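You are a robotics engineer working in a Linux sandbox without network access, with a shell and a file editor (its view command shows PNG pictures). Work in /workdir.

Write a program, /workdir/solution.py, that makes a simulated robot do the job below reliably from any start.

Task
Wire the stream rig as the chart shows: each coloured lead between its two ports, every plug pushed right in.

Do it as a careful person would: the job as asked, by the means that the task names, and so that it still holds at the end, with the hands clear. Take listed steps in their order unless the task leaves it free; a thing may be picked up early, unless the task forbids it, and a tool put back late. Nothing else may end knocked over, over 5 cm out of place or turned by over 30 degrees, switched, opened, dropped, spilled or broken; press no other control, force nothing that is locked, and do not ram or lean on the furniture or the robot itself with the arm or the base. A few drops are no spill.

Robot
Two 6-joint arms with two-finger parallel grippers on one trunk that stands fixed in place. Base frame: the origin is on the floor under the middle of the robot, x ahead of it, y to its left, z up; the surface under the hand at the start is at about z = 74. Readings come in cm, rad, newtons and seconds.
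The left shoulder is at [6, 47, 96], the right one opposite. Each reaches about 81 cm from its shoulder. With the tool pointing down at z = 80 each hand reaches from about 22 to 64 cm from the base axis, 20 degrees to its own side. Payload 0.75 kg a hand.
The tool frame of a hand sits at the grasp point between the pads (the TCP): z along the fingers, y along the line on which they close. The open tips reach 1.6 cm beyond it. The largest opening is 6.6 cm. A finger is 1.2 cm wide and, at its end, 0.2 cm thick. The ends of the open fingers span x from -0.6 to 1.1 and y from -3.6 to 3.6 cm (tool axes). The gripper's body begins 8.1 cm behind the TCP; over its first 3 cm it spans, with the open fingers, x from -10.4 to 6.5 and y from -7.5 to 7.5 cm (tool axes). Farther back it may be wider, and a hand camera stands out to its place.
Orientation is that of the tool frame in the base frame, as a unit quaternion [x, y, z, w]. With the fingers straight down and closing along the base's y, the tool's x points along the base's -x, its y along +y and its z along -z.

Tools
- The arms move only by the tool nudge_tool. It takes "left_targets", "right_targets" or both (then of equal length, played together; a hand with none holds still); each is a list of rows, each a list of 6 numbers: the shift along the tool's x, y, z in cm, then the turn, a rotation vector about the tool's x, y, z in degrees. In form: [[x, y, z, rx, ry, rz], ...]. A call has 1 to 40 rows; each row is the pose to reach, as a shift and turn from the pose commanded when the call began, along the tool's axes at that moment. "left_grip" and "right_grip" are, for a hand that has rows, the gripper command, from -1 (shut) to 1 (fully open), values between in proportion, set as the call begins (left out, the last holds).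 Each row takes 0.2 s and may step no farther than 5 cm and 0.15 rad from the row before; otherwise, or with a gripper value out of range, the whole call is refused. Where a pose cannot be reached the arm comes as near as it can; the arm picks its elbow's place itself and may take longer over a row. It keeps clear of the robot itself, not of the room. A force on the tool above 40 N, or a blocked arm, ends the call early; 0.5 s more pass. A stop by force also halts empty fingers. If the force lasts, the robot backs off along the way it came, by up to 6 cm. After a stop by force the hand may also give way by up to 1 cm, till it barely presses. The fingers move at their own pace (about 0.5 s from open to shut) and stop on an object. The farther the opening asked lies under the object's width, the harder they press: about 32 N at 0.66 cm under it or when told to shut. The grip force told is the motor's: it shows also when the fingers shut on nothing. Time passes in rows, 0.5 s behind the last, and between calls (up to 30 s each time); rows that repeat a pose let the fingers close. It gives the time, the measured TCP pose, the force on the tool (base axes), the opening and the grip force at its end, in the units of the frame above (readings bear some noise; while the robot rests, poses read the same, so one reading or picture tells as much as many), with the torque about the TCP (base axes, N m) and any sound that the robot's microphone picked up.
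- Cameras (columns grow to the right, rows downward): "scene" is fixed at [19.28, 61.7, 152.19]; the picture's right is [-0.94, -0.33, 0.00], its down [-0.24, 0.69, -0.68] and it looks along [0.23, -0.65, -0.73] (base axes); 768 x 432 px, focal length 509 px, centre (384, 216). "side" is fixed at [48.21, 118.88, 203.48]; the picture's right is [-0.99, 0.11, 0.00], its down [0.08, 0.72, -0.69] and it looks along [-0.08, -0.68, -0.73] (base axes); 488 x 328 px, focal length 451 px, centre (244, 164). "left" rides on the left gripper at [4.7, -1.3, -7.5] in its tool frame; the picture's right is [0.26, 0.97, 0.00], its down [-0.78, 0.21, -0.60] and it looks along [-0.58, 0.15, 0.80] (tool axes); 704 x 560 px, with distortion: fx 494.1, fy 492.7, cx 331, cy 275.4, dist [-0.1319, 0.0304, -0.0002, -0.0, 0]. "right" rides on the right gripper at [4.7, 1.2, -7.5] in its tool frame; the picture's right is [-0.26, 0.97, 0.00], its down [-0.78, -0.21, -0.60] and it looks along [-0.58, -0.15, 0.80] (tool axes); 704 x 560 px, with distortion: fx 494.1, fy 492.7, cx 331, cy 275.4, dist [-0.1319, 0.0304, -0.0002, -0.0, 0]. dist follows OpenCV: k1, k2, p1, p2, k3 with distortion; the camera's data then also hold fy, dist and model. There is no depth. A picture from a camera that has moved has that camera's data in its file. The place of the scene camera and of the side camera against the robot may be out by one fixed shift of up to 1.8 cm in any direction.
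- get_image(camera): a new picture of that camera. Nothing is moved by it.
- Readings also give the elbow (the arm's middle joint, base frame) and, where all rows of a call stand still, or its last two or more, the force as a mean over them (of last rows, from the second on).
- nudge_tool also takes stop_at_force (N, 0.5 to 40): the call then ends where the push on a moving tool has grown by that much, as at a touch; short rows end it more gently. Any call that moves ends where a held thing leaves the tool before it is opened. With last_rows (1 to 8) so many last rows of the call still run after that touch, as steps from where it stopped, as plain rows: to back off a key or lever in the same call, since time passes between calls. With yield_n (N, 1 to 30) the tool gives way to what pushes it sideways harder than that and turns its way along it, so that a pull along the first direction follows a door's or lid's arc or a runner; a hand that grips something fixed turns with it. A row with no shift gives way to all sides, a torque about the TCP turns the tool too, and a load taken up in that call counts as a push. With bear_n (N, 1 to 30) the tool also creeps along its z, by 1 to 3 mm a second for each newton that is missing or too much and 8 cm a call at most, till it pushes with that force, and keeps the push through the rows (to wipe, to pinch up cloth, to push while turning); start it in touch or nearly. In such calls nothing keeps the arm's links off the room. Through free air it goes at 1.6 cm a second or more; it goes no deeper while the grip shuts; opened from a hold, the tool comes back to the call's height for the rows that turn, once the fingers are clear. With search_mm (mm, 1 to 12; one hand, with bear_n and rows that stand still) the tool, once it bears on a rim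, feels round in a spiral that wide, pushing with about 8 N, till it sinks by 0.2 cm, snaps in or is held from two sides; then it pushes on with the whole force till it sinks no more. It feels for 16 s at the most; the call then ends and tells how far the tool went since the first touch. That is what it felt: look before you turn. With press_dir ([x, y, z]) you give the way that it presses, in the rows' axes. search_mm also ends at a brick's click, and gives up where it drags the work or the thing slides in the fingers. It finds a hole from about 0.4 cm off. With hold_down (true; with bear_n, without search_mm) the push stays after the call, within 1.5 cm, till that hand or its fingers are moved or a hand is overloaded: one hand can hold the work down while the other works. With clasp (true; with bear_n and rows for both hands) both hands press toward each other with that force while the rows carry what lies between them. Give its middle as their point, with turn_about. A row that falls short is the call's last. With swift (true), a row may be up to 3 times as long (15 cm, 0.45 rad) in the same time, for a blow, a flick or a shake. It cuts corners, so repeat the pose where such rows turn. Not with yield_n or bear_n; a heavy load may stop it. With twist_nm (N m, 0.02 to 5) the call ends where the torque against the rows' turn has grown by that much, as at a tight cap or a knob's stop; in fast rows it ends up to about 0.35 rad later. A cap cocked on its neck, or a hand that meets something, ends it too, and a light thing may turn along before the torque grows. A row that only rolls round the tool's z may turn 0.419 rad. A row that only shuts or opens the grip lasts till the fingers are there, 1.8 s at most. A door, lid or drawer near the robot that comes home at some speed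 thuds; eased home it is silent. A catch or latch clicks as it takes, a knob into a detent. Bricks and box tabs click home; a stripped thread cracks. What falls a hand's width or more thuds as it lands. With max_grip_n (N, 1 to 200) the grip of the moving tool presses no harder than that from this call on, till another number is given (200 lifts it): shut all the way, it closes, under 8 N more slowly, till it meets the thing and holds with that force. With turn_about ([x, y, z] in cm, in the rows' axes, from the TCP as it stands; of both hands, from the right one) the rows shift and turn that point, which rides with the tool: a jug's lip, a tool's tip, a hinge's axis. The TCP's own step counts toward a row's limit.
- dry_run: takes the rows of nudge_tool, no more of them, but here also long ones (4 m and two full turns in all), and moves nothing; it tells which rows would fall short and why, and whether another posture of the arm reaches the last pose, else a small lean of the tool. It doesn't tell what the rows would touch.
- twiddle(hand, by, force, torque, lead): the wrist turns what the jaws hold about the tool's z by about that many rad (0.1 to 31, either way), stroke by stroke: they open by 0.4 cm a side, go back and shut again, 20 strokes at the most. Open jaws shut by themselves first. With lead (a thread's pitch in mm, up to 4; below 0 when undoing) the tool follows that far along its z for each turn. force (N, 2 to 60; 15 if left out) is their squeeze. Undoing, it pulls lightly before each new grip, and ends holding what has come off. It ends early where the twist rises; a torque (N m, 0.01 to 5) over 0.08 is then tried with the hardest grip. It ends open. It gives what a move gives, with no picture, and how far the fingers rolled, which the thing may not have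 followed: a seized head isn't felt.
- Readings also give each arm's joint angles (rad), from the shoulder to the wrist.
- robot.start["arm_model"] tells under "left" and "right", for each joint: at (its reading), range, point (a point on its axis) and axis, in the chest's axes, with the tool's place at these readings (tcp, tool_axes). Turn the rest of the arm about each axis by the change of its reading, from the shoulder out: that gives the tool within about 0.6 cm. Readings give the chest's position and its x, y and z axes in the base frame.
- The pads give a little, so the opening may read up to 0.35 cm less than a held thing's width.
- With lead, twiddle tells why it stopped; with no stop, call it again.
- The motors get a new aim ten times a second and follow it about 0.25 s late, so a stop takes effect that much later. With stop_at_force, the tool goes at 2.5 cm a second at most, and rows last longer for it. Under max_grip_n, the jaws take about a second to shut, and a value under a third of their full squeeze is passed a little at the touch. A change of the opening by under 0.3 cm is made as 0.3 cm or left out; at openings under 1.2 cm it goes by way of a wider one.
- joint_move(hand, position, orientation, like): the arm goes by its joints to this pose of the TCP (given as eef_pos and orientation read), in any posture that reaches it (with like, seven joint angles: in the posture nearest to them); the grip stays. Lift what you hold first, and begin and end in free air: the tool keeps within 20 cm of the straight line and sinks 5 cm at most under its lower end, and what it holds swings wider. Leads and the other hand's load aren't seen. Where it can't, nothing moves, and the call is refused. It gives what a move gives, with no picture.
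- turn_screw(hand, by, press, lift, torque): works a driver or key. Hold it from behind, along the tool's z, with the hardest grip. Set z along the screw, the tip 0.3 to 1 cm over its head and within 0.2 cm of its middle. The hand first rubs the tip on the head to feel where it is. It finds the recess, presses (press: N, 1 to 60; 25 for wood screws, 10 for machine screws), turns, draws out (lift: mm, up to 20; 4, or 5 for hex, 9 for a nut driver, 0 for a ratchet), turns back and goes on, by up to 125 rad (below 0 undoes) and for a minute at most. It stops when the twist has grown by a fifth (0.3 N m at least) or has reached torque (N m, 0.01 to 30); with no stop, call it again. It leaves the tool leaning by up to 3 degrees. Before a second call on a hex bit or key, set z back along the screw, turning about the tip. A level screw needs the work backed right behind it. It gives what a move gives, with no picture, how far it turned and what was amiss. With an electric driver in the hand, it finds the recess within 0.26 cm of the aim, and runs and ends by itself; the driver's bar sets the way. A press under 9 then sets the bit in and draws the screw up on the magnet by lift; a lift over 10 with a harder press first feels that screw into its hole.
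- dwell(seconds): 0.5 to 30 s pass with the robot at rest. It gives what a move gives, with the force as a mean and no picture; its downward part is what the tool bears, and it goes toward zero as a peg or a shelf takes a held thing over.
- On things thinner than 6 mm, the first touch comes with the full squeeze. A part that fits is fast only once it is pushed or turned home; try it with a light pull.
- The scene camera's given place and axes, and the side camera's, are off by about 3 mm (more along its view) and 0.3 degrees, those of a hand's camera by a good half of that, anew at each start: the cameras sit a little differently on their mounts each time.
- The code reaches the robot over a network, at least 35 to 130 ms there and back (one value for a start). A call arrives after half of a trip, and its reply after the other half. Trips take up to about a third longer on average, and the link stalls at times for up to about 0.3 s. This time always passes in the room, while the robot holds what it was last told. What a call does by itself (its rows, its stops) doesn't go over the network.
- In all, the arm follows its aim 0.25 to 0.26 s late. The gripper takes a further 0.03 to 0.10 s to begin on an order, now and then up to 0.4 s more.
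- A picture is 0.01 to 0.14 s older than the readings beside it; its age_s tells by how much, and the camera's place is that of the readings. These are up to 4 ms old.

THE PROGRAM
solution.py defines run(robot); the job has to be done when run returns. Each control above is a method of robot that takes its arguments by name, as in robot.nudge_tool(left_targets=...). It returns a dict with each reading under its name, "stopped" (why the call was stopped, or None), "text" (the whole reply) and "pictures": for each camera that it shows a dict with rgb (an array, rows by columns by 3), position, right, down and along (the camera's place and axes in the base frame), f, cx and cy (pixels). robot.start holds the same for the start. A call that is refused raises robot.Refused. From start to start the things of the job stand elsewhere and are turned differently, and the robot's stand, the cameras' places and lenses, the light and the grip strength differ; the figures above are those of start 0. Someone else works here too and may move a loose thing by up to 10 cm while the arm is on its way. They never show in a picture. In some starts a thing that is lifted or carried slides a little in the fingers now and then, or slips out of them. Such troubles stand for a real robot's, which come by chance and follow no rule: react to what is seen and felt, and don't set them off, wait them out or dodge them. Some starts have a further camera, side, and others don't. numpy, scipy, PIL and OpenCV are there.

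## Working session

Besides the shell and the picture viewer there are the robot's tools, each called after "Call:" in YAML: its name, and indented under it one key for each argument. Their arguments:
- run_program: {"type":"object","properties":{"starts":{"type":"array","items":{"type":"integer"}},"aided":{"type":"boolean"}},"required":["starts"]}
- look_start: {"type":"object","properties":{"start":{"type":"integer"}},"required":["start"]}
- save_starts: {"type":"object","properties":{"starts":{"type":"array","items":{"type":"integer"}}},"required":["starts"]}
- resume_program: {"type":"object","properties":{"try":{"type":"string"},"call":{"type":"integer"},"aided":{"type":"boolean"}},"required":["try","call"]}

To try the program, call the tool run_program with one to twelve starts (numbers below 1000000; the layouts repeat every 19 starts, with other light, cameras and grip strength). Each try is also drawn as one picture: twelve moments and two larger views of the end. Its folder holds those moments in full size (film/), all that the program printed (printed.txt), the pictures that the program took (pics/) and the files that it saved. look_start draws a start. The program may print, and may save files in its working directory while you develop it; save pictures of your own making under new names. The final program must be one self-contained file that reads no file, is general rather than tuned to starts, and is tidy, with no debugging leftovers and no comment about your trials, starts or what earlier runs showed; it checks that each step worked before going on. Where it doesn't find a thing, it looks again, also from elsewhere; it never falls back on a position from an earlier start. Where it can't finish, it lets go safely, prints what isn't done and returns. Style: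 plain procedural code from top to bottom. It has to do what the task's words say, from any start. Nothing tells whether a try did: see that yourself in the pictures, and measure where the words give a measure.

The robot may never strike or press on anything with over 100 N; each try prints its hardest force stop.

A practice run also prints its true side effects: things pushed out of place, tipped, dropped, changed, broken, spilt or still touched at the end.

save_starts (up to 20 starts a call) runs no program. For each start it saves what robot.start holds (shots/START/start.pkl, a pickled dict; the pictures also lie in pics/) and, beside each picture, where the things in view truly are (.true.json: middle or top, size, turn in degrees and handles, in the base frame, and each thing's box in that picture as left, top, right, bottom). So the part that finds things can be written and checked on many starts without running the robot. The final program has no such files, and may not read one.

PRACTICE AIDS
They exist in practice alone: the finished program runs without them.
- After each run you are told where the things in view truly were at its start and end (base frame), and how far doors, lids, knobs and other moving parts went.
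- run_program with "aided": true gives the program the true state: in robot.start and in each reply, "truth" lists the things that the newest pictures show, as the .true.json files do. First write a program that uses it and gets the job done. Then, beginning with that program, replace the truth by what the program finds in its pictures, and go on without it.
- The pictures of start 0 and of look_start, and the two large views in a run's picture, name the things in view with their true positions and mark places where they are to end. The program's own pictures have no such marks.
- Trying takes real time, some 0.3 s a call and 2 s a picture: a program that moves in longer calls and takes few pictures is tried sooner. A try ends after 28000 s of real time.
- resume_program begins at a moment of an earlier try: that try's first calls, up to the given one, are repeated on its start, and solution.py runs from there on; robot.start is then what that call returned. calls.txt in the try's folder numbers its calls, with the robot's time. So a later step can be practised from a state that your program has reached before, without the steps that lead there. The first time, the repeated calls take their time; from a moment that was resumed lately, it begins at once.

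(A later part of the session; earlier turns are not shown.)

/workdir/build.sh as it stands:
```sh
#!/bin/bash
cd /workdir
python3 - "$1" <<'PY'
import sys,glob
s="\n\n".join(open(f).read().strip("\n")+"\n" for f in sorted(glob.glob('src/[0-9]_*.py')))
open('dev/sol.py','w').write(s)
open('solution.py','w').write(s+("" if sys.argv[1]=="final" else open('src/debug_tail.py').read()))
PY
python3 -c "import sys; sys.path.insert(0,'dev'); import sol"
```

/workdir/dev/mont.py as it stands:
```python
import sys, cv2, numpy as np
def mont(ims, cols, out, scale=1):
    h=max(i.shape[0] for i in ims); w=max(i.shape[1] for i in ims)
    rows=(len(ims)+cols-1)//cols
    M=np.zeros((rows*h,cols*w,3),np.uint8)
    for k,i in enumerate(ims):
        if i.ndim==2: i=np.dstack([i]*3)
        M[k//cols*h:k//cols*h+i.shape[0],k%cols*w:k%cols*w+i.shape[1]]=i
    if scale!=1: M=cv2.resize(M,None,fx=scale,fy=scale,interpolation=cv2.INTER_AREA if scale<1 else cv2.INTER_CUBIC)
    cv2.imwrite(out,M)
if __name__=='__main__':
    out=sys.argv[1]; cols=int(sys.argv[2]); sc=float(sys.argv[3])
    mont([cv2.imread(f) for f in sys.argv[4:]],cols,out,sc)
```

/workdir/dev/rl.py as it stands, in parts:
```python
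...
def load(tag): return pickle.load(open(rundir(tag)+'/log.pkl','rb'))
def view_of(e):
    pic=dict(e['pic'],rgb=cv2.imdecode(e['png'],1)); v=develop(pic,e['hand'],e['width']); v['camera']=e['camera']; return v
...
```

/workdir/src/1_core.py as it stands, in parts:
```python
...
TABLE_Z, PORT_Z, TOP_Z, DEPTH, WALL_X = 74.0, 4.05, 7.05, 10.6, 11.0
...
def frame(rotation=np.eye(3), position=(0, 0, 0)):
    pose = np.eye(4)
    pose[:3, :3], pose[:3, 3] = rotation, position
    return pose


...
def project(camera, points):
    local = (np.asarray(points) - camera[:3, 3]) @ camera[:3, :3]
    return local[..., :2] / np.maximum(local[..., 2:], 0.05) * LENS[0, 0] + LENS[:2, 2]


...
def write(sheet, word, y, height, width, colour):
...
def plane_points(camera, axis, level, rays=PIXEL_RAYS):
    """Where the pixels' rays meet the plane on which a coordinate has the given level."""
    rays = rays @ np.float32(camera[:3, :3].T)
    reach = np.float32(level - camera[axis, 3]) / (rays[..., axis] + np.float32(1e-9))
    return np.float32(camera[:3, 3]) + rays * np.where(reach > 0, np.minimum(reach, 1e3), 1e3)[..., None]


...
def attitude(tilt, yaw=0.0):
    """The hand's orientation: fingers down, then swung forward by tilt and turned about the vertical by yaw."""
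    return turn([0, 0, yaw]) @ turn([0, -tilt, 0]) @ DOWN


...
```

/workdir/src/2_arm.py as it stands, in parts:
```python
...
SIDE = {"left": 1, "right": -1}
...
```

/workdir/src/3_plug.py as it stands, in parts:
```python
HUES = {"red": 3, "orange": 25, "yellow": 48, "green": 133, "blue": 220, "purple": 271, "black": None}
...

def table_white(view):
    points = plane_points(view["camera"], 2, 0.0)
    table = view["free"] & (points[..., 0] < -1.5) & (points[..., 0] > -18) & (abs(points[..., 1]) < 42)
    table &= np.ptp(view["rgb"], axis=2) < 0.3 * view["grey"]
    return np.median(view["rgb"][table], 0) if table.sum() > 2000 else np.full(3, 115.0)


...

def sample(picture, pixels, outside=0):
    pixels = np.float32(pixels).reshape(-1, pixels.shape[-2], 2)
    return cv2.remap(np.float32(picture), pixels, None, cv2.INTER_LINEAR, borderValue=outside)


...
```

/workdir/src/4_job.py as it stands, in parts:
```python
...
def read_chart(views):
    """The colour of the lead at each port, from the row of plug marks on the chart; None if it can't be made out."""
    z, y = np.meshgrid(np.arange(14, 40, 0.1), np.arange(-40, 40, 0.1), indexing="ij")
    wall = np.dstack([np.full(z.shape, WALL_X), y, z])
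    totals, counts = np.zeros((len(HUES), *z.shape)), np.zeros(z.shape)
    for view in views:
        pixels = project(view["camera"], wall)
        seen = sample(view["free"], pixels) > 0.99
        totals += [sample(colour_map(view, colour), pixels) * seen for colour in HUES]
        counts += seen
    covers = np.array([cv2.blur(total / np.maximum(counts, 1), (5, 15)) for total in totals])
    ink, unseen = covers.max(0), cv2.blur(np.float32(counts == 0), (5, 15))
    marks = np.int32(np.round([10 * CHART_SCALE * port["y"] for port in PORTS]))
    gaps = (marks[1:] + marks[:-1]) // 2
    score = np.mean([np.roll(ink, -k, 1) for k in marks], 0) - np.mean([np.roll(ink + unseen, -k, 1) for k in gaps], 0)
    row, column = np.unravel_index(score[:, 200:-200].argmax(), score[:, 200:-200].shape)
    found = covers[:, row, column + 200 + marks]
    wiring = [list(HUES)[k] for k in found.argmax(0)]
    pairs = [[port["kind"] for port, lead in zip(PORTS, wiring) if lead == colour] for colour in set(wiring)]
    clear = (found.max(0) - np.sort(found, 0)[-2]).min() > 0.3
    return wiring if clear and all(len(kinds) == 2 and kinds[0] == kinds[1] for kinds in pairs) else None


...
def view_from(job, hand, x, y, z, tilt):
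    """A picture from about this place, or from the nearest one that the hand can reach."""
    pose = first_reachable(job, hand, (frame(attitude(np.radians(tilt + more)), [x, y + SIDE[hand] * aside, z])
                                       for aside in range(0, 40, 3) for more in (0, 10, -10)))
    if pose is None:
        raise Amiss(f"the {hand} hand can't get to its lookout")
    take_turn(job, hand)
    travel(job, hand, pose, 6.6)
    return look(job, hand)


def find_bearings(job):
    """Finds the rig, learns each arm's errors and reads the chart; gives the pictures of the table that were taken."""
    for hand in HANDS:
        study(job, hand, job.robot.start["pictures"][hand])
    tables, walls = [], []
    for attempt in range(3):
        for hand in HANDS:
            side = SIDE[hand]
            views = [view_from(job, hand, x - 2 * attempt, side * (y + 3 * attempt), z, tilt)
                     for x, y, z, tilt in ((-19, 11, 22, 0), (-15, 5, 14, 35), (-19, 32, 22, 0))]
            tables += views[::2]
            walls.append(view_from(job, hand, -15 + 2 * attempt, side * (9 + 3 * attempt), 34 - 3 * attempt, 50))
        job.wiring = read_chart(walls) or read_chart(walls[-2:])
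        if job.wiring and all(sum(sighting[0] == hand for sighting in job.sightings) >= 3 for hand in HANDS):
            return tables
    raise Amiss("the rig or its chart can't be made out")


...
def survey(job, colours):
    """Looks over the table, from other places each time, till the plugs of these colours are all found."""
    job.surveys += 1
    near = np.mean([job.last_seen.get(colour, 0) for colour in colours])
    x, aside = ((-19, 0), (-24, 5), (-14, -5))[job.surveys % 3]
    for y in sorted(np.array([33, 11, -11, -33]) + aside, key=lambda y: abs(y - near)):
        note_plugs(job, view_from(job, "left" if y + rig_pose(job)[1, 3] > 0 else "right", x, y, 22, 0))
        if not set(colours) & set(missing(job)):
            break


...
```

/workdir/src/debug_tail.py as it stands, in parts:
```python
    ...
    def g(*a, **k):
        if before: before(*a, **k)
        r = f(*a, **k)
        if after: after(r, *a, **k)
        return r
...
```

View /workdir/view/a.png

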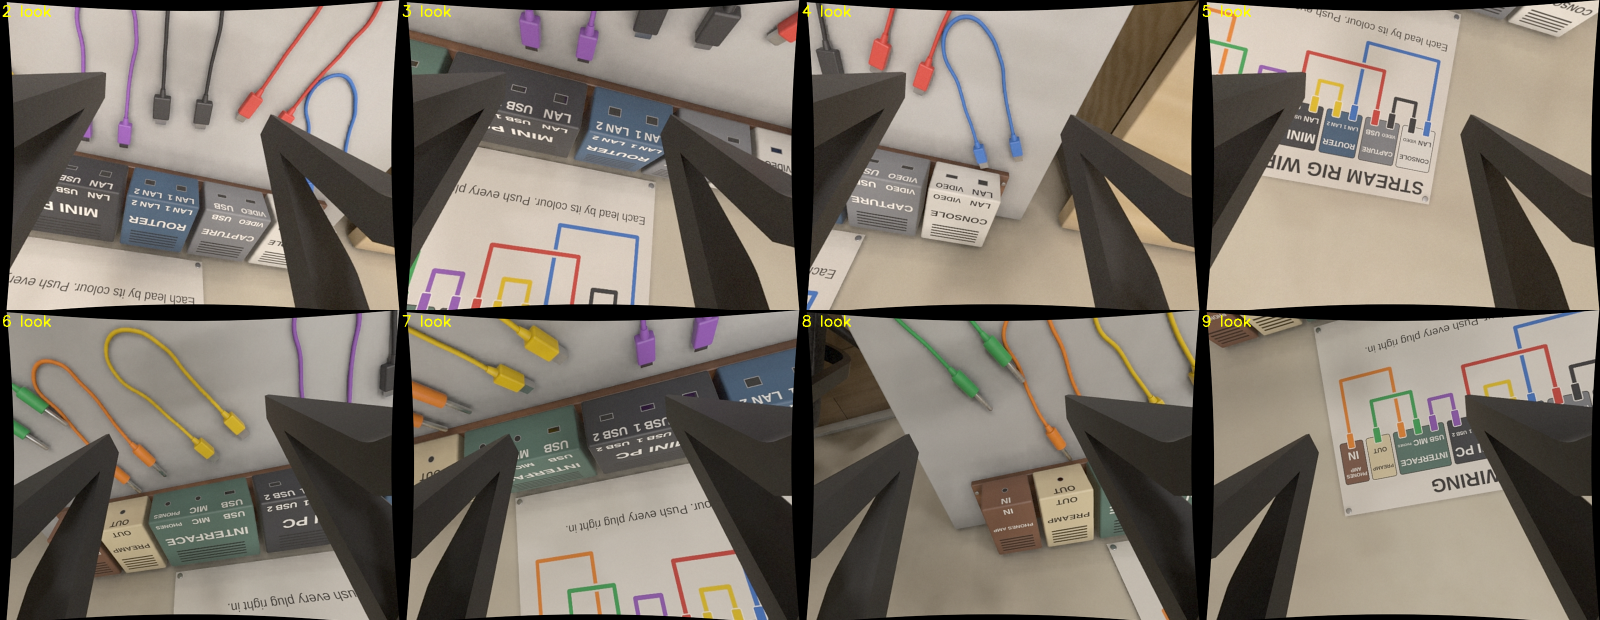

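```bash
cd /workdir; python3 - <<'EOF'
s=open('src/3_plug.py').read()
a=s.index('def table_white'); b=s.index('def sample(')
s=s[:a]+'''def balance(view, blank):
    """Takes the view's hue, saturation and value against the colour of a blank surface, given as a mask."""
    blank = blank & view["free"] & (np.ptp(view["rgb"], axis=2) < 0.3 * view["grey"])
    white = np.median(view["rgb"][blank], 0) if blank.sum() > 2000 else np.full(3, 115.0)
    view["hsv"] = cv2.cvtColor(np.float32(cv2.GaussianBlur(np.maximum(view["rgb"], 0), (0, 0), 0.8) / white), cv2.COLOR_RGB2HSV)


def colour_map(view, colour):
    """How much of each pixel a thing of this colour covers, from 0 to 1."""
    if "hsv" not in view:
        x, y, _ = np.moveaxis(plane_points(view["camera"], 2, 0.0), 2, 0)
        balance(view, (x < -0.5) & (x > -20) & (abs(y) < 43))
    hue, saturation, value = np.moveaxis(view["hsv"], 2, 0)
    if colour == "black":
        amount = np.log(0.68 / np.clip(value, 0.27, 0.68)) * (saturation < 0.4)
        solid, floor = (value < 0.45) & (saturation < 0.3), 0.6
    else:
        off = abs((hue - HUES[colour] + 180) % 360 - 180) / (11 if HUES[colour] < 60 else 22)
        amount = saturation * value * np.clip(2.5 - 1.5 * off, 0, 1)
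        solid, floor = (off < 1) & (saturation > 0.4) & (value > 0.2), 0.15
    near = np.ones((7, 7), np.uint8)
    return amount / np.maximum(cv2.dilate(amount, near), floor) * cv2.dilate(np.uint8(solid), near)


'''+s[b:]
open('src/3_plug.py','w').write(s)
s=open('src/4_job.py').read()
s=s.replace('''    for view in views:
        pixels = project(view["camera"], wall)
''','''    for view in views:
        _, across, up = np.moveaxis(plane_points(view["camera"], 0, WALL_X), 2, 0)
        balance(view, (abs(across) < 18) & (up > 12) & (up < 26))
        pixels = project(view["camera"], wall)
''')
s=s.replace("frame(attitude(np.radians(tilt + more)), [x, y + SIDE[hand] * aside, z])","frame(attitude(np.radians(tilt + more), -0.25 * SIDE[hand]), [x, y + SIDE[hand] * aside, z])")
s=s.replace("((-19, 11, 22, 0), (-15, 5, 14, 35), (-19, 32, 22, 0))","((-18, 12, 29, 0), (-15, 5, 14, 35), (-18, 30, 29, 0))")
s=s.replace("side * (9 + 3 * attempt), 34 - 3 * attempt, 50)","side * (8 + 3 * attempt), 36 - 3 * attempt, 52)")
s=s.replace("x, aside = ((-19, 0), (-24, 5), (-14, -5))[job.surveys % 3]","x, aside = ((-18, 0), (-24, 4), (-13, -4))[job.surveys % 3]")
s=s.replace("np.array([33, 11, -11, -33]) + aside","np.array([30, 11, -11, -30]) + aside").replace('x, y, 22, 0))','x, y, 27, 0))')
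open('src/4_job.py','w').write(s)
EOF
./build.sh dbg; cat > dev/t_chart.py <<'EOF'
from rl import *
L=load(sys.argv[1]); V=[view_of(L[int(k)]) for k in sys.argv[2:]]
print(read_chart(V))
z, y = np.meshgrid(np.arange(40, 14, -0.05), np.arange(30, -30, -0.05), indexing="ij"); ims=[]
for v in V:
    px=project(v['camera'],np.dstack([z*0+WALL_X,y,z])); ims.append(np.uint8(np.clip(sample(v['rgb']*v['free'][...,None],px)[...,::-1]*1.3,0,255))[100:400])
    h=sample(v['hsv'],px)[280]; k=np.nonzero((h[:,1]>.4)|(h[:,2]<.45))[0]; 
    print([(round(float(y[0,int(g.mean())]),1),h[int(g.mean())].round(2).tolist()) for g in np.split(k,np.nonzero(np.diff(k)>1)[0]+1) if 3<len(g)<40])
mont(ims,1,'view/a.png',1)
EOF
python3 dev/t_chart.py start17 5 9
```

```text
None
[(18.2, [221.38999938964844, 0.7300000190734863, 0.9300000071525574]), (15.9, [265.44000244140625, 0.05999999865889549, 0.23000000417232513]), (12.7, [253.8800048828125, 0.05000000074505806, 0.23999999463558197]), (10.4, [2.2100000381469727, 0.7200000286102295, 0.8799999952316284]), (7.2, [221.1199951171875, 0.7400000095367432, 0.9100000262260437]), (4.8, [48.880001068115234, 0.8199999928474426, 1.0499999523162842]), (1.6, [48.650001525878906, 0.8299999833106995, 1.059999942779541])]
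[(12.6, [255.5800018310547, 0.05000000074505806, 0.23999999463558197]), (10.2, [2.200000047683716, 0.7200000286102295, 0.9100000262260437]), (7.1, [221.57000732421875, 0.7300000190734863, 0.949999988079071]), (-3.1, [268.9800109863281, 0.6000000238418579, 0.8700000047683716]), (-6.3, [269.1300048828125, 0.5899999737739563, 0.8500000238418579]), (-8.7, [133.63999938964844, 0.6499999761581421, 0.7400000095367432]), (-11.0, [24.68000030517578, 0.800000011920929, 1.1100000143051147]), (-14.7, [133.3699951171875, 0.6499999761581421, 0.7300000190734863]), (-18.8, [24.420000076293945, 0.800000011920929, 1.0700000524520874])]
```

View /workdir/view/a.png

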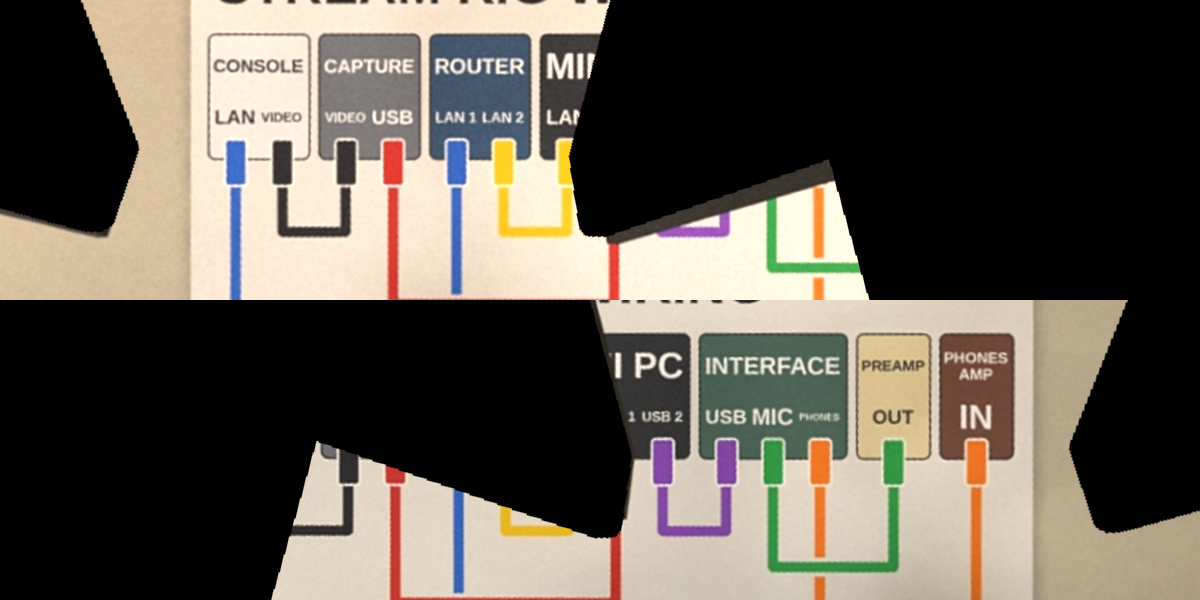

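```bash
cd /workdir; ls; cat build.sh; wc -l src/*; cat src/1_core.py
```

```text
build.sh
dev
pics
runs
shots
solution.py
src
start0
view
#!/bin/bash
cd /workdir
python3 - "$1" <<'PY'
import sys,glob
s="\n\n".join(open(f).read().strip("\n")+"\n" for f in sorted(glob.glob('src/[0-9]_*.py')))
open('dev/sol.py','w').write(s)
open('solution.py','w').write(s+("" if sys.argv[1]=="final" else open('src/debug_tail.py').read()))
PY
python3 -c "import sys; sys.path.insert(0,'dev'); import sol"
  287 src/1_core.py
  208 src/2_arm.py
  151 src/3_plug.py
  353 src/4_job.py
   54 src/debug_tail.py
 1053 total
from types import SimpleNamespace

import cv2
import numpy as np
from PIL import Image, ImageDraw, ImageFont
from scipy.spatial.transform import Rotation

TABLE_Z, PORT_Z, TOP_Z, DEPTH, WALL_X = 74.0, 4.05, 7.05, 10.6, 11.0
PITCH, BOX_GAP, RIG_WIDTH = 4.4, 1.0, 75.4
BOXES = [("CONSOLE", 8.05, 9.4, (170, 170, 160), ("LAN", "VIDEO")),
         ("CAPTURE", 8.04, 9.4, (76, 78, 80), ("VIDEO", "USB")),
         ("ROUTER", 8.09, 9.4, (40, 62, 88), ("LAN 1", "LAN 2")),
         ("MINI PC", 9.01, 13.8, (42, 42, 42), ("LAN", "USB 1", "USB 2")),
         ("INTERFACE", 11.66, 13.8, (52, 78, 64), ("USB", "MIC", "PHONES")),
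         ("PREAMP", 5.85, 6.8, (165, 148, 105), ("OUT",)),
         ("PHONES AMP", 5.78, 6.8, (78, 48, 34), ("IN",))]
LABEL_WIDTH = {"LAN": 2.84, "USB": 2.84, "MIC": 2.48, "OUT": 2.81, "IN": 1.4}
LETTERS = {"A": (1.05, -.024, 1.0), "B": (1.05, -.009, .895), "C": (1.05, -.009, .954), "D": (1.05, .002, .886),
           "E": (.969, .004, .815), "F": (.888, .03, .773), "H": (1.05, -.03, .872), "I": (.404, -.015, .211),
           "L": (.888, .008, .746), "M": (1.211, -.016, 1.018), "N": (1.05, -.017, .872), "O": (1.131, -.026, 1.018),
           "P": (.969, .004, .846), "R": (1.05, .01, .898), "S": (.969, -.029, .893), "T": (.888, -.005, .869),
           "U": (1.05, -.019, .879), "V": (.969, -.009, .91), "1": (.808, -.114, .474), "2": (.808, -.046, .711),
           " ": (.404, 0, 0)}
HOLES = {"LAN": (1.29, 0.91), "VIDEO": (1.52, 0.56), "USB": (1.33, 0.56), "JACK": (0.73, 0.73)}
TEXELS = 40
LENS = np.array([[494.0, 0, 380], [0, 494, 310], [0, 0, 1]])
SIZE = (800, 620)
PIXEL_RAYS = np.dstack([*np.meshgrid((np.arange(SIZE[0]) - 380) / 494, (np.arange(SIZE[1]) - 310) / 494),
                        np.ones(SIZE[::-1])]).astype(np.float32)
FINGER = np.array([[-2.94, .73, -6], [-.26, 0, 1.52], [.76, 0, 1.52], [.71, .19, 1.63], [2.04, 3, -5], [-2.94, 5, -6]])
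KNUCKLE = np.array([[2.07, 0, -5], [2.07, 6, -5], [-2.94, 6, -6], [-2.94, .73, -6]])


def turn(vector):
    return Rotation.from_rotvec(vector).as_matrix()


def frame(rotation=np.eye(3), position=(0, 0, 0)):
    pose = np.eye(4)
    pose[:3, :3], pose[:3, 3] = rotation, position
    return pose


def apply(pose, points):
    return np.asarray(points) @ pose[:3, :3].T + pose[:3, 3]


def inverse(pose):
    return frame(pose[:3, :3].T, -pose[:3, :3].T @ pose[:3, 3])


def shifted(pose, step):
    return frame(turn(step[3:]) @ pose[:3, :3], pose[:3, 3] + step[:3])


def step_between(start, goal):
    return np.r_[goal[:3, 3] - start[:3, 3], Rotation.from_matrix(goal[:3, :3] @ start[:3, :3].T).as_rotvec()]


def project(camera, points):
    local = (np.asarray(points) - camera[:3, 3]) @ camera[:3, :3]
    return local[..., :2] / np.maximum(local[..., 2:], 0.05) * LENS[0, 0] + LENS[:2, 2]


MOUNT = {"left": frame(Rotation.from_euler("ZYX", [75.12, 0, -36.62], degrees=True).as_matrix(), [4.71, -1.25, -7.57]),
         "right": frame(Rotation.from_euler("ZYX", [104.85, 0, -36.62], degrees=True).as_matrix(), [4.71, 1.26, -7.46])}


def stamp(sheet, shape, y, height, width, tall, colour):
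    """Paints a 0..1 shape, stretched to width x tall cm, on a sheet about the point (y, height)."""
    scale = np.array([width / shape.shape[1], tall / shape.shape[0]]) * TEXELS
    centre = np.array([40 - y, height]) * TEXELS
    corner = np.floor(centre - scale * shape.shape[::-1] / 2).astype(int) - 2
    size = np.ceil(scale * shape.shape[::-1]).astype(int) + 5
    soft = cv2.GaussianBlur(np.pad(shape, 20), (0, 0), 0.4 / scale[0], sigmaY=0.4 / scale[1])
    offset = centre - corner - scale * (np.array(soft.shape[::-1]) - 1) / 2
    alpha = cv2.warpAffine(soft, np.c_[np.diag(scale), offset], tuple(size))[..., None]
    area = sheet[corner[1]:corner[1] + size[1], corner[0]:corner[0] + size[0]]
    area += alpha * (np.float32(colour) - area)


def write(sheet, word, y, height, width, colour):
    cap = width / sum(LETTERS[letter][0] for letter in word)
    edge, middles = y + width / 2, []
    for letter in word:
        advance, offset, ink = LETTERS[letter]
        if ink:
            canvas = Image.new("L", (300, 300))
            ImageDraw.Draw(canvas).text((20, 20), letter, fill=255, font=ImageFont.load_default(200), stroke_width=6)
            middles.append(edge - (advance / 2 + offset) * cap)
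            stamp(sheet, np.float32(canvas.crop(canvas.getbbox())) / 255, middles[-1], height, ink * cap, 1.03 * cap, colour)
        edge -= advance * cap
    return middles


def draw_rig():
    front = np.full((12 * TEXELS, 80 * TEXELS, 3), 28, np.float32)
    top = front.copy()
    slab = np.ones((200, 800), np.float32)
    disc = cv2.circle(np.zeros((201, 201), np.float32), (100, 100), 100, 1, -1)
    ports, marks, edge = [], [], RIG_WIDTH / 2
    stamp(front, slab, 0, 1.25, 79.0, 1.0, (50, 32, 22))
    for name, name_width, width, colour, labels in BOXES:
        y = edge - width / 2
        edge -= width + BOX_GAP
        ink = (25, 25, 22) if sum(colour) > 400 else (175, 175, 165)
        stamp(front, slab, y, 4.85, width, 6.2, colour)
        stamp(top, slab, y, 0.2 + DEPTH / 2, width, DEPTH + 0.2, colour)
        for k in range(5):
            stamp(top, slab, y, 0.3 + 7.01 + 0.648 * k, 0.73 * width, 0.24, (22, 22, 20))
        marks += [(8.3, y + side * 0.365 * width, TOP_Z, 1.0, 1.8) for side in (-1, 1)]
        marks += [(4.54, m, TOP_Z, 0.9, 1.0) for m in mirrored(top, name, y, 4.54, name_width, ink)]
        for k, label in enumerate(labels):
            at = y - (k - (len(labels) - 1) / 2) * PITCH
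            kind = label.split()[0] if label.split()[0] in HOLES else "JACK"
            ports.append({"name": f"{name} {label}", "kind": kind, "y": at})
            (wide, tall), shape = HOLES[kind], disc if kind == "JACK" else slab
            stamp(front, shape, at, 0.3 + PORT_Z, wide + 0.14, tall + 0.14, (125, 125, 120))
            stamp(front, shape, at, 0.3 + PORT_Z, wide, tall, (28, 28, 28))
            marks.append((0, at, PORT_Z, wide / 2 + 0.25, tall / 2 + 0.25))
            size = LABEL_WIDTH.get(label, 3.69)
            marks += [(0, m, PORT_Z + 2.067, 0.6, 0.68) for m in mirrored(front, label, at, PORT_Z + 2.067, size, ink)]
            marks += [(1.155, m, TOP_Z, 0.6, 0.7) for m in mirrored(top, label, at, 1.155, size, ink)]
    return front, top, ports, np.array(marks)


def mirrored(sheet, word, y, height, width, colour):
    return write(sheet[::-1], word, y, (len(sheet) - 1) / TEXELS - 0.3 - height, width, colour)


FRONT, TOP, PORTS, MARKS = draw_rig()


def plane_points(camera, axis, level, rays=PIXEL_RAYS):
    """Where the pixels' rays meet the plane on which a coordinate has the given level."""
    rays = rays @ np.float32(camera[:3, :3].T)
    reach = np.float32(level - camera[axis, 3]) / (rays[..., axis] + np.float32(1e-9))
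    return np.float32(camera[:3, 3]) + rays * np.where(reach > 0, np.minimum(reach, 1e3), 1e3)[..., None]


def render_rig(camera, rays=PIXEL_RAYS, blur=1.0):
    picture, seen = np.zeros(rays.shape, np.float32), np.zeros(rays.shape[:2], bool)
    distance = np.hypot(camera[0, 3], camera[2, 3] - TOP_Z) * 1.15
    for sheet, axis, level, span in ((TOP, 2, TOP_Z, DEPTH), (FRONT, 0, 0, TOP_Z)):
        facing = (camera[axis, 3] - level) * (1 if axis else -1) / distance
        if facing < 0.05:
            continue
        points = plane_points(camera, axis, level, rays)
        along, across = points[..., 2 - axis], points[..., 1]
        inside = (along > 0) & (along < span) & (abs(across) < RIG_WIDTH / 2)
        sigma = 0.7 * blur * TEXELS * distance / LENS[0, 0]
        soft = cv2.GaussianBlur(sheet, (0, 0), sigma, sigmaY=sigma / max(facing, 0.25))
        picture[inside] = cv2.remap(soft, (40 - across) * TEXELS, (along + 0.3) * TEXELS, cv2.INTER_LINEAR)[inside]
        seen |= inside
    return picture, seen


def finger_mask(hand, opening, margin):
    mask = np.zeros(SIZE[::-1], np.uint8)
    for side in (-1, 1):
        for part in (FINGER, KNUCKLE):
            outline = project(MOUNT[hand], (part + [0, opening / 2, 0]) * [1, side, 1])
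            cv2.fillPoly(mask, [cv2.convexHull(np.int32(np.round(outline)))], 1)
    return cv2.dilate(mask, cv2.getStructuringElement(cv2.MORPH_ELLIPSE, (2 * margin + 1,) * 2)) > 0


def develop(picture, hand, opening):
    lens = np.array([[picture["f"], 0, picture["cx"]], [0, picture["fy"], picture["cy"]], [0, 0, 1]])
    maps = cv2.initUndistortRectifyMap(lens, np.array(picture["dist"], float), None, LENS, SIZE, cv2.CV_32FC1)
    rgb = cv2.remap(np.float32(picture["rgb"]), *maps, cv2.INTER_CUBIC)
    inside = cv2.remap(np.ones(picture["rgb"].shape[:2], np.uint8), *maps, cv2.INTER_NEAREST)
    inside = cv2.erode(inside, np.ones((5, 5), np.uint8)) > 0
    axes = Rotation.from_matrix(np.c_[picture["right"], picture["down"], picture["along"]]).as_matrix()
    return {"rgb": rgb, "grey": cv2.GaussianBlur(rgb.mean(2), (0, 0), 0.7), "hand": hand, "opening": opening,
            "free": inside & ~finger_mask(hand, opening, 9), "clear": inside & ~finger_mask(hand, opening, 6), "read": frame(axes, picture["position"])}


def match_marks(view, camera, reach):
    drawn, seen = render_rig(camera)
    drawn, usable = drawn.mean(2), seen & view["free"]
    points, pixels = [], []
    for x, y, z, wide, tall in MARKS:
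        up = np.array([1, 0, 0] if x else [0, 0, 1])
        corners = project(camera, [np.array([x, y + a * wide, z]) + b * tall * up for a, b in ((-1, -1), (1, -1), (1, 1), (-1, 1))])
        low, high = np.int32(corners.min(0)), np.int32(corners.max(0)) + 2
        if (low < reach).any() or (high + reach > SIZE).any() or cv2.contourArea(np.float32(corners)) < 90:
            continue
        window = np.s_[low[1]:high[1], low[0]:high[0]]
        shape = cv2.fillPoly(np.zeros(usable[window].shape, np.uint8), [np.int32(np.round(corners - low))], 1)
        mask = shape * usable[window]
        if mask.sum() < 0.7 * shape.sum() or drawn[window][mask > 0].std() < 3:
            continue
        scores = cv2.matchTemplate(view["grey"][low[1] - reach:high[1] + reach, low[0] - reach:high[0] + reach],
                                   drawn[window], cv2.TM_CCOEFF_NORMED, mask=mask)
        scores = np.nan_to_num(scores, nan=0, posinf=0, neginf=0)
        row, column = np.unravel_index(scores.argmax(), scores.shape)
        if scores[row, column] < 0.72 or not (0 < row < 2 * reach and 0 < column < 2 * reach):
            continue
        fine = [(a - c) / (2 * (a - 2 * b + c) - 1e-9) for a, b, c in
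                (scores[row, column - 1:column + 2], scores[row - 1:row + 2, column])]
        points.append((x, y, z))
        pixels.append(project(camera, (x, y, z)) + [column - reach, row - reach] + fine)
    return np.reshape(points, (-1, 3)), np.reshape(pixels, (-1, 2))


def fit_camera(guess, spread, camera, points, pixels, tolerances):
    stiffness = np.linalg.inv(spread)
    for tolerance in tolerances:
        now = project(camera, points)
        slopes = np.stack([(project(shifted(camera, 1e-4 * e), points) - now).ravel() / 1e-4 for e in np.eye(6)], 1)
        misses = np.linalg.norm(pixels - now, axis=1)
        weights = np.repeat(1 / (1 + (misses / tolerance) ** 2) ** 2, 2) / 0.6 ** 2
        evidence = slopes.T @ (slopes * weights[:, None])
        pull = slopes.T @ (weights * (pixels - now).ravel()) - stiffness @ step_between(guess, camera)
        camera = shifted(camera, np.linalg.solve(evidence + stiffness, pull))
    return camera, evidence, np.linalg.norm(pixels - project(camera, points), axis=1)


def rough_camera(view, guess, reach):
    """Turns the camera so that the drawn rig, seen coarsely, lies on the pictured one."""
    small = cv2.resize(view["rgb"], None, fx=0.2, fy=0.2, interpolation=cv2.INTER_AREA)
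    free = cv2.resize(np.float32(view["free"]), None, fx=0.2, fy=0.2, interpolation=cv2.INTER_AREA) > 0.99
    pad = reach // 5
    rays = np.dstack([*np.meshgrid((np.arange(-pad, 160 + pad) * 5 + 2 - 380) / 494, (np.arange(-pad, 124 + pad) * 5 + 2 - 310) / 494)])
    rays = np.float32(np.dstack([rays, np.ones(rays.shape[:2])]))

    def features(rgb):
        log = np.log(np.maximum(rgb, 0) + 12)
        return [log.mean(2), 3 * (log[..., 0] - log[..., 2]), 5 * (log[..., 1] - log.mean(2))]

    def slide(a, b):
        return cv2.matchTemplate(np.float32(a), np.float32(b), cv2.TM_CCORR)
    drawn, seen = render_rig(guess, rays, 4)
    count = slide(seen, free) + 1e-3
    cross = first = second = 0
    for a, b in zip(features(drawn), features(small)):
        a, b = (a - a[seen].mean()) * seen, (b - b[free].mean()) * free
        sum_a, sum_b = slide(a, free), slide(seen, b)
        cross += slide(a, b) - sum_a * sum_b / count
        first += slide(a * a, free) - sum_a ** 2 / count
        second += slide(seen, b * b) - sum_b ** 2 / count
    scores = cross / np.sqrt(np.maximum(first * second, 1)) * np.minimum(count / (0.5 * count.max()), 1)
    row, column = np.unravel_index(scores.argmax(), scores.shape)
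    shift = np.array([column - pad, row - pad]) * 5.0
    middle = np.mean(np.nonzero(seen[row:row + 124, column:column + 160] & free), 1)[::-1] * 5
    ray = np.r_[(middle + shift - LENS[:2, 2]) / 494, 1]
    points = plane_points(guess, 0, 1.0, np.float32(ray[None]))
    depth = np.linalg.norm(points[0] - guess[:3, 3]) / np.linalg.norm(ray)
    return shifted(guess, np.r_[guess[:3, :3] @ np.r_[shift / 494 * depth, 0], 0, 0, 0]), scores.max()


def locate(view, guess, spread, camera=None, reaches=(14, 5)):
    camera = guess if camera is None else camera
    for reach in reaches:
        points, pixels = match_marks(view, camera, reach)
        if len(points) < 2:
            return camera, np.zeros((6, 6)), np.zeros(0)
        camera, evidence, misses = fit_camera(guess, spread, camera, points, pixels, np.geomspace(2 * reach, max(1.5, reach / 4), 8))
    return camera, evidence, misses


JOINTS = [0, 1, 3, 4, 5, 6]
DOWN = np.diag([-1.0, 1.0, -1.0])


def attitude(tilt, yaw=0.0):
    """The hand's orientation: fingers down, then swung forward by tilt and turned about the vertical by yaw."""
    return turn([0, 0, yaw]) @ turn([0, -tilt, 0]) @ DOWN


def load_arm(start, hand):
    model, chest = start["arm_model"][hand], frame(np.transpose(start["chest axes"]), start["chest position"])
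    axes = np.array(model["axis"])[JOINTS] @ chest[:3, :3].T
    return {"at": np.array(model["at"])[JOINTS], "range": np.array(model["range"])[JOINTS],
            "points": apply(chest, np.array(model["point"])[JOINTS]), "axes": axes / np.linalg.norm(axes, axis=1)[:, None],
            "tool": chest @ frame(Rotation.from_matrix(np.transpose(model["tool_axes"])).as_matrix(), model["tcp"])}


def forward(arm, angles):
    """The tool's pose at these joint angles, the joints' places, and the tool's motion for a turn of each joint."""
    pose, points, axes = np.eye(4), [], []
    for point, axis, rotation in zip(arm["points"], arm["axes"], turn(arm["axes"] * (angles - arm["at"])[:, None])):
        points.append(apply(pose, point))
        axes.append(pose[:3, :3] @ axis)
        pose = pose @ frame(rotation, point - rotation @ point)
    pose = pose @ arm["tool"]
    return pose, np.array(points), np.vstack([np.cross(axes, pose[:3, 3] - np.array(points)).T, np.transpose(axes)])
```

```bash
cd /workdir; cat src/2_arm.py
```

```text
HANDS = ("left", "right")
SIDE = {"left": 1, "right": -1}
TRAVEL_Z = 9.5
HAND_BODY = np.array([[-10.6, 2.5, -8.1], [-10.6, 2.5, -14], [-3.5, 7.5, -8.1], [3.5, 7.5, -8.1], [6.5, 3, -8.1], [5, 3, -6.8]])
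PRIOR = np.r_[8, 10, 0.05, 0.05, np.tile([0.03, 0.015, 0.015, 0.06, 0.05, 0.06] + [0.2] * 3 + [0.004] * 3, 2)]
JITTER = np.diag([0.04] * 3 + [0.0012] * 3) ** 2
PLAY = np.array([1.0, 12, 5, 2, 2, 1.5]) / 1000
RIG_GUESS = np.array([52.0, 0, TABLE_Z])


class Amiss(Exception):
    """A step did not work."""


def part(hand):
    return slice(4, 16) if hand == "left" else slice(16, 28)


def rig_pose(job):
    return frame(turn([0, 0, job.errors[3]]), RIG_GUESS + job.errors[:3])


def angles_of(job, hand):
    return solve(job.arms[hand], read_pose(job, hand), np.array(job.reading[f"{hand}_joint angles"])[JOINTS])


def read_pose(job, hand):
    return frame(Rotation.from_quat(job.reading[f"{hand}_orientation"]).as_matrix(), job.reading[f"{hand}_eef_pos"])


def tool_pose(job, hand):
    """Where the hand truly is, in the rig's frame."""
    return inverse(rig_pose(job)) @ forward(job.arms[hand], angles_of(job, hand) + job.errors[part(hand)][:6])[0]


def mount(job, hand):
    slip = job.errors[part(hand)][6:]
    return MOUNT[hand] @ frame(turn(slip[3:]), slip[:3])


def expected_camera(job, hand, angles, carried):
    """The camera's pose in the rig's frame and its slopes against the errors; carried is its read pose on the tool."""
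    to_rig, own = inverse(rig_pose(job)), job.errors[part(hand)]
    tool, points, motion = forward(job.arms[hand], angles + own[:6])
    camera = to_rig @ tool @ carried @ frame(turn(own[9:]), own[6:9])
    axes, slopes = to_rig[:3, :3] @ motion[3:], np.zeros((6, 28))
    slopes[:3, :3], slopes[:, 3] = -to_rig[:3, :3], [camera[1, 3], -camera[0, 3], 0, 0, 0, -1]
    swing = np.cross(axes.T, camera[:3, 3] - apply(to_rig, points)).T
    slopes[:, part(hand)] = np.c_[np.vstack([swing, axes]), np.kron(np.eye(2), camera[:3, :3])]
    return camera, slopes


def calibrate(job, rounds):
    for _ in range(rounds):
        stiffness, pull = np.diag(PRIOR ** -2.0), -job.errors / PRIOR ** 2
        for hand, angles, carried, camera, weight in job.sightings:
            expected, slopes = expected_camera(job, hand, angles, carried)
            miss = step_between(expected, camera)
            weight = weight / (1 + miss @ weight @ miss / 60) if len(job.sightings) > 8 else weight
            stiffness, pull = stiffness + slopes.T @ weight @ slopes, pull + slopes.T @ weight @ miss
        job.doubt = np.linalg.inv(stiffness)
        job.errors = job.errors + job.doubt @ pull


def study(job, hand, picture):
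    """Finds where a hand's picture was taken from, and learns the arm's errors from it."""
    view, angles = develop(picture, hand, job.reading[f"{hand}_width"]), angles_of(job, hand)
    carried = inverse(forward(job.arms[hand], angles)[0]) @ view["read"]
    guess, slopes = expected_camera(job, hand, angles, carried)
    spread = slopes @ job.doubt @ slopes.T + JITTER
    vague = np.sqrt(np.trace(spread[:3, :3])) / 20 + np.sqrt(np.trace(spread[3:, 3:]))
    if vague < 0.02:
        camera, evidence, misses = locate(view, guess, 4 * spread, reaches=(10, 4))
    else:
        twists = (0, -0.06, 0.06, -0.12, 0.12) if vague > 0.06 else (0,)
        reach = int(np.clip(vague * 900, 40, 240)) // 5 * 5
        rough = max((rough_camera(view, guess @ frame(turn([0, 0, twist])), reach) for twist in twists), key=lambda found: found[1])
        camera, evidence, misses = locate(view, guess, 4 * spread, rough[0], (20, 10, 4))
    view["marks"] = int((misses < 1).sum())
    view["sure"] = view["marks"] >= (3 if vague < 0.02 else 15) and view["marks"] > 0.6 * len(misses)
    view["camera"] = camera if view["sure"] else guess
    view["guess"] = guess
    if view["sure"]:
        job.sightings.append((hand, angles, carried, camera, evidence @ np.linalg.inv(np.eye(6) + JITTER @ evidence)))
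        calibrate(job, 4 if vague > 0.02 else 1)
    return view


def look(job, hand):
    return study(job, hand, job.robot.get_image(camera=hand)["pictures"][hand])


def solve(arm, goal, angles):
    """The joint angles that bring the tool to the goal (base frame), or None."""
    for _ in range(40):
        pose, _, motion = forward(arm, angles)
        miss = step_between(pose, goal)
        if np.abs(miss * [1, 1, 1, 20, 20, 20]).max() < 0.003:
            return angles
        change = np.linalg.solve(motion, miss)
        angles = np.clip(angles + change * min(1, 0.4 / np.abs(change).max()), *arm["range"].T)
    return None


def posture(job, hand, goal, seed=None):
    """The true joint angles at which the hand is at the goal (rig frame) and how far the arm is stretched; None out of reach."""
    arm, goal = job.arms[hand], rig_pose(job) @ goal
    wrist = apply(goal, [0, 0, -20]) - arm["points"][1]
    stretch = np.linalg.norm(wrist)
    if stretch > 60.3:
        return None, stretch
    if seed is None:
        swing = np.arctan2(abs(wrist[1]), wrist[0])
        seed = np.array([swing, 0.3, 1.8, 0, 1.0, swing])
        pose, _, motion = forward(arm, seed)
        seed[5] += motion[3:, 5] @ step_between(pose, goal)[3:]
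    return solve(arm, goal, seed), stretch


def hand_points(opening):
    shares = np.linspace(0, 1, 9)[:, None]
    finger = np.vstack([FINGER[a] + shares * (FINGER[b] - FINGER[a]) for a, b in ((1, 0), (1, 5), (2, 4))]) + [0, opening / 2, 0]
    half = np.vstack([finger, HAND_BODY])
    return np.vstack([half, half * [1, -1, 1]])


def clearance(goal, opening):
    """The least gap between the hand and the rig, the wall or (the fingers apart) the table."""
    points = apply(goal, hand_points(opening))
    to_boxes = np.max([-points[:, 0], points[:, 2] - TOP_Z, abs(points[:, 1]) - RIG_WIDTH / 2 - 2], 0)
    return min(to_boxes.min(), WALL_X - 0.5 - points[:, 0].max(), apply(goal, HAND_BODY)[:, 2].min() - 0.8)


def strain(job, hand, goal, opening):
    """A cost for holding this pose: infinite if it can't be held, high near the arm's limits."""
    if clearance(goal, opening) < 0.25:
        return np.inf
    angles, stretch = posture(job, hand, goal)
    if angles is None or stretch > 59.9 or angles[4] < 0.22 or abs(angles[3]) > 2.2 or abs(angles[5]) > 2.85:
        return np.inf
    return max(0, stretch - 56) ** 2 / 4 + 12 * max(0, 0.55 - angles[4])


def nudge(job, hand, rows, opening=None, **options):
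    if opening is not None:
        options[f"{hand}_grip"] = float(np.clip(opening / 3.3 - 1, -1, 1))
    job.reading = job.robot.nudge_tool(**{f"{hand}_targets": rows}, **options)
    if job.reading["stopped"]:
        job.lag[hand] = np.zeros(6)
    return job.reading["stopped"]


def grip(job, hand, opening):
    nudge(job, hand, [[0.0] * 6], opening)
    return job.reading[f"{hand}_width"]


def go(job, hand, goal, pace=3.0, opening=None):
    """One straight move to the goal, with each joint aimed beyond it by the lag that its friction causes."""
    arm, lag, now, offsets = job.arms[hand], job.lag[hand], angles_of(job, hand), job.errors[part(hand)][:6]
    start, angles = tool_pose(job, hand), now + offsets
    way = step_between(start, goal)
    for share in np.linspace(0, 1, 2 + int(np.abs(way / [12, 12, 12, 0.4, 0.4, 0.4]).max()))[1:]:
        angles, _ = posture(job, hand, shifted(start, share * way), angles)
        if angles is None:
            raise Amiss(f"the {hand} hand can't reach {goal[:3, 3].round(1)}")
    angles = angles - offsets
    job.lag[hand] = np.where(abs(angles - now) > 0.0006, np.sign(angles - now) * PLAY, lag)
    move = inverse(forward(arm, now + lag)[0]) @ forward(arm, angles + job.lag[hand])[0]
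    shift, spin = move[:3, 3], Rotation.from_matrix(move[:3, :3]).as_rotvec()
    count = int(min(40, max(1, np.ceil(np.linalg.norm(shift) / pace), np.ceil(np.linalg.norm(spin) / 0.12))))
    stop = nudge(job, hand, [(np.r_[shift, np.degrees(spin)] * k / count).tolist() for k in range(1, count + 1)], opening)
    if stop:
        raise Amiss(stop)


def settle(job, hand, goal, tolerance=0.15, tries=4, pace=3.0, opening=None):
    """Moves to the goal and corrects till the hand is within the tolerance; gives the distance that is left."""
    for _ in range(tries):
        go(job, hand, goal, pace, opening)
        left, opening = np.linalg.norm(tool_pose(job, hand)[:3, 3] - goal[:3, 3]), None
        if left < tolerance:
            break
    return left


def raised(pose, height):
    return frame(pose[:3, :3], [*pose[:2, 3], max(pose[2, 3], height)])


def travel(job, hand, goal, opening=None):
    """Takes the empty hand over the leads to the goal."""
    here = tool_pose(job, hand)
    if here[2, 3] < TRAVEL_Z - 1.5:
        go(job, hand, raised(here, TRAVEL_Z))
    if goal[2, 3] < TRAVEL_Z - 1.5:
        go(job, hand, raised(goal, TRAVEL_Z), 4.0, opening)
    go(job, hand, goal, 4.0, opening)


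def park(job, hand):
    goal = inverse(rig_pose(job)) @ frame(DOWN, [30, 38 * SIDE[hand], 100])
    if np.linalg.norm(tool_pose(job, hand)[:3, 3] - goal[:3, 3]) > 4:
        travel(job, hand, goal, 6.6)


def take_turn(job, hand):
    park(job, HANDS[hand == "left"])
```

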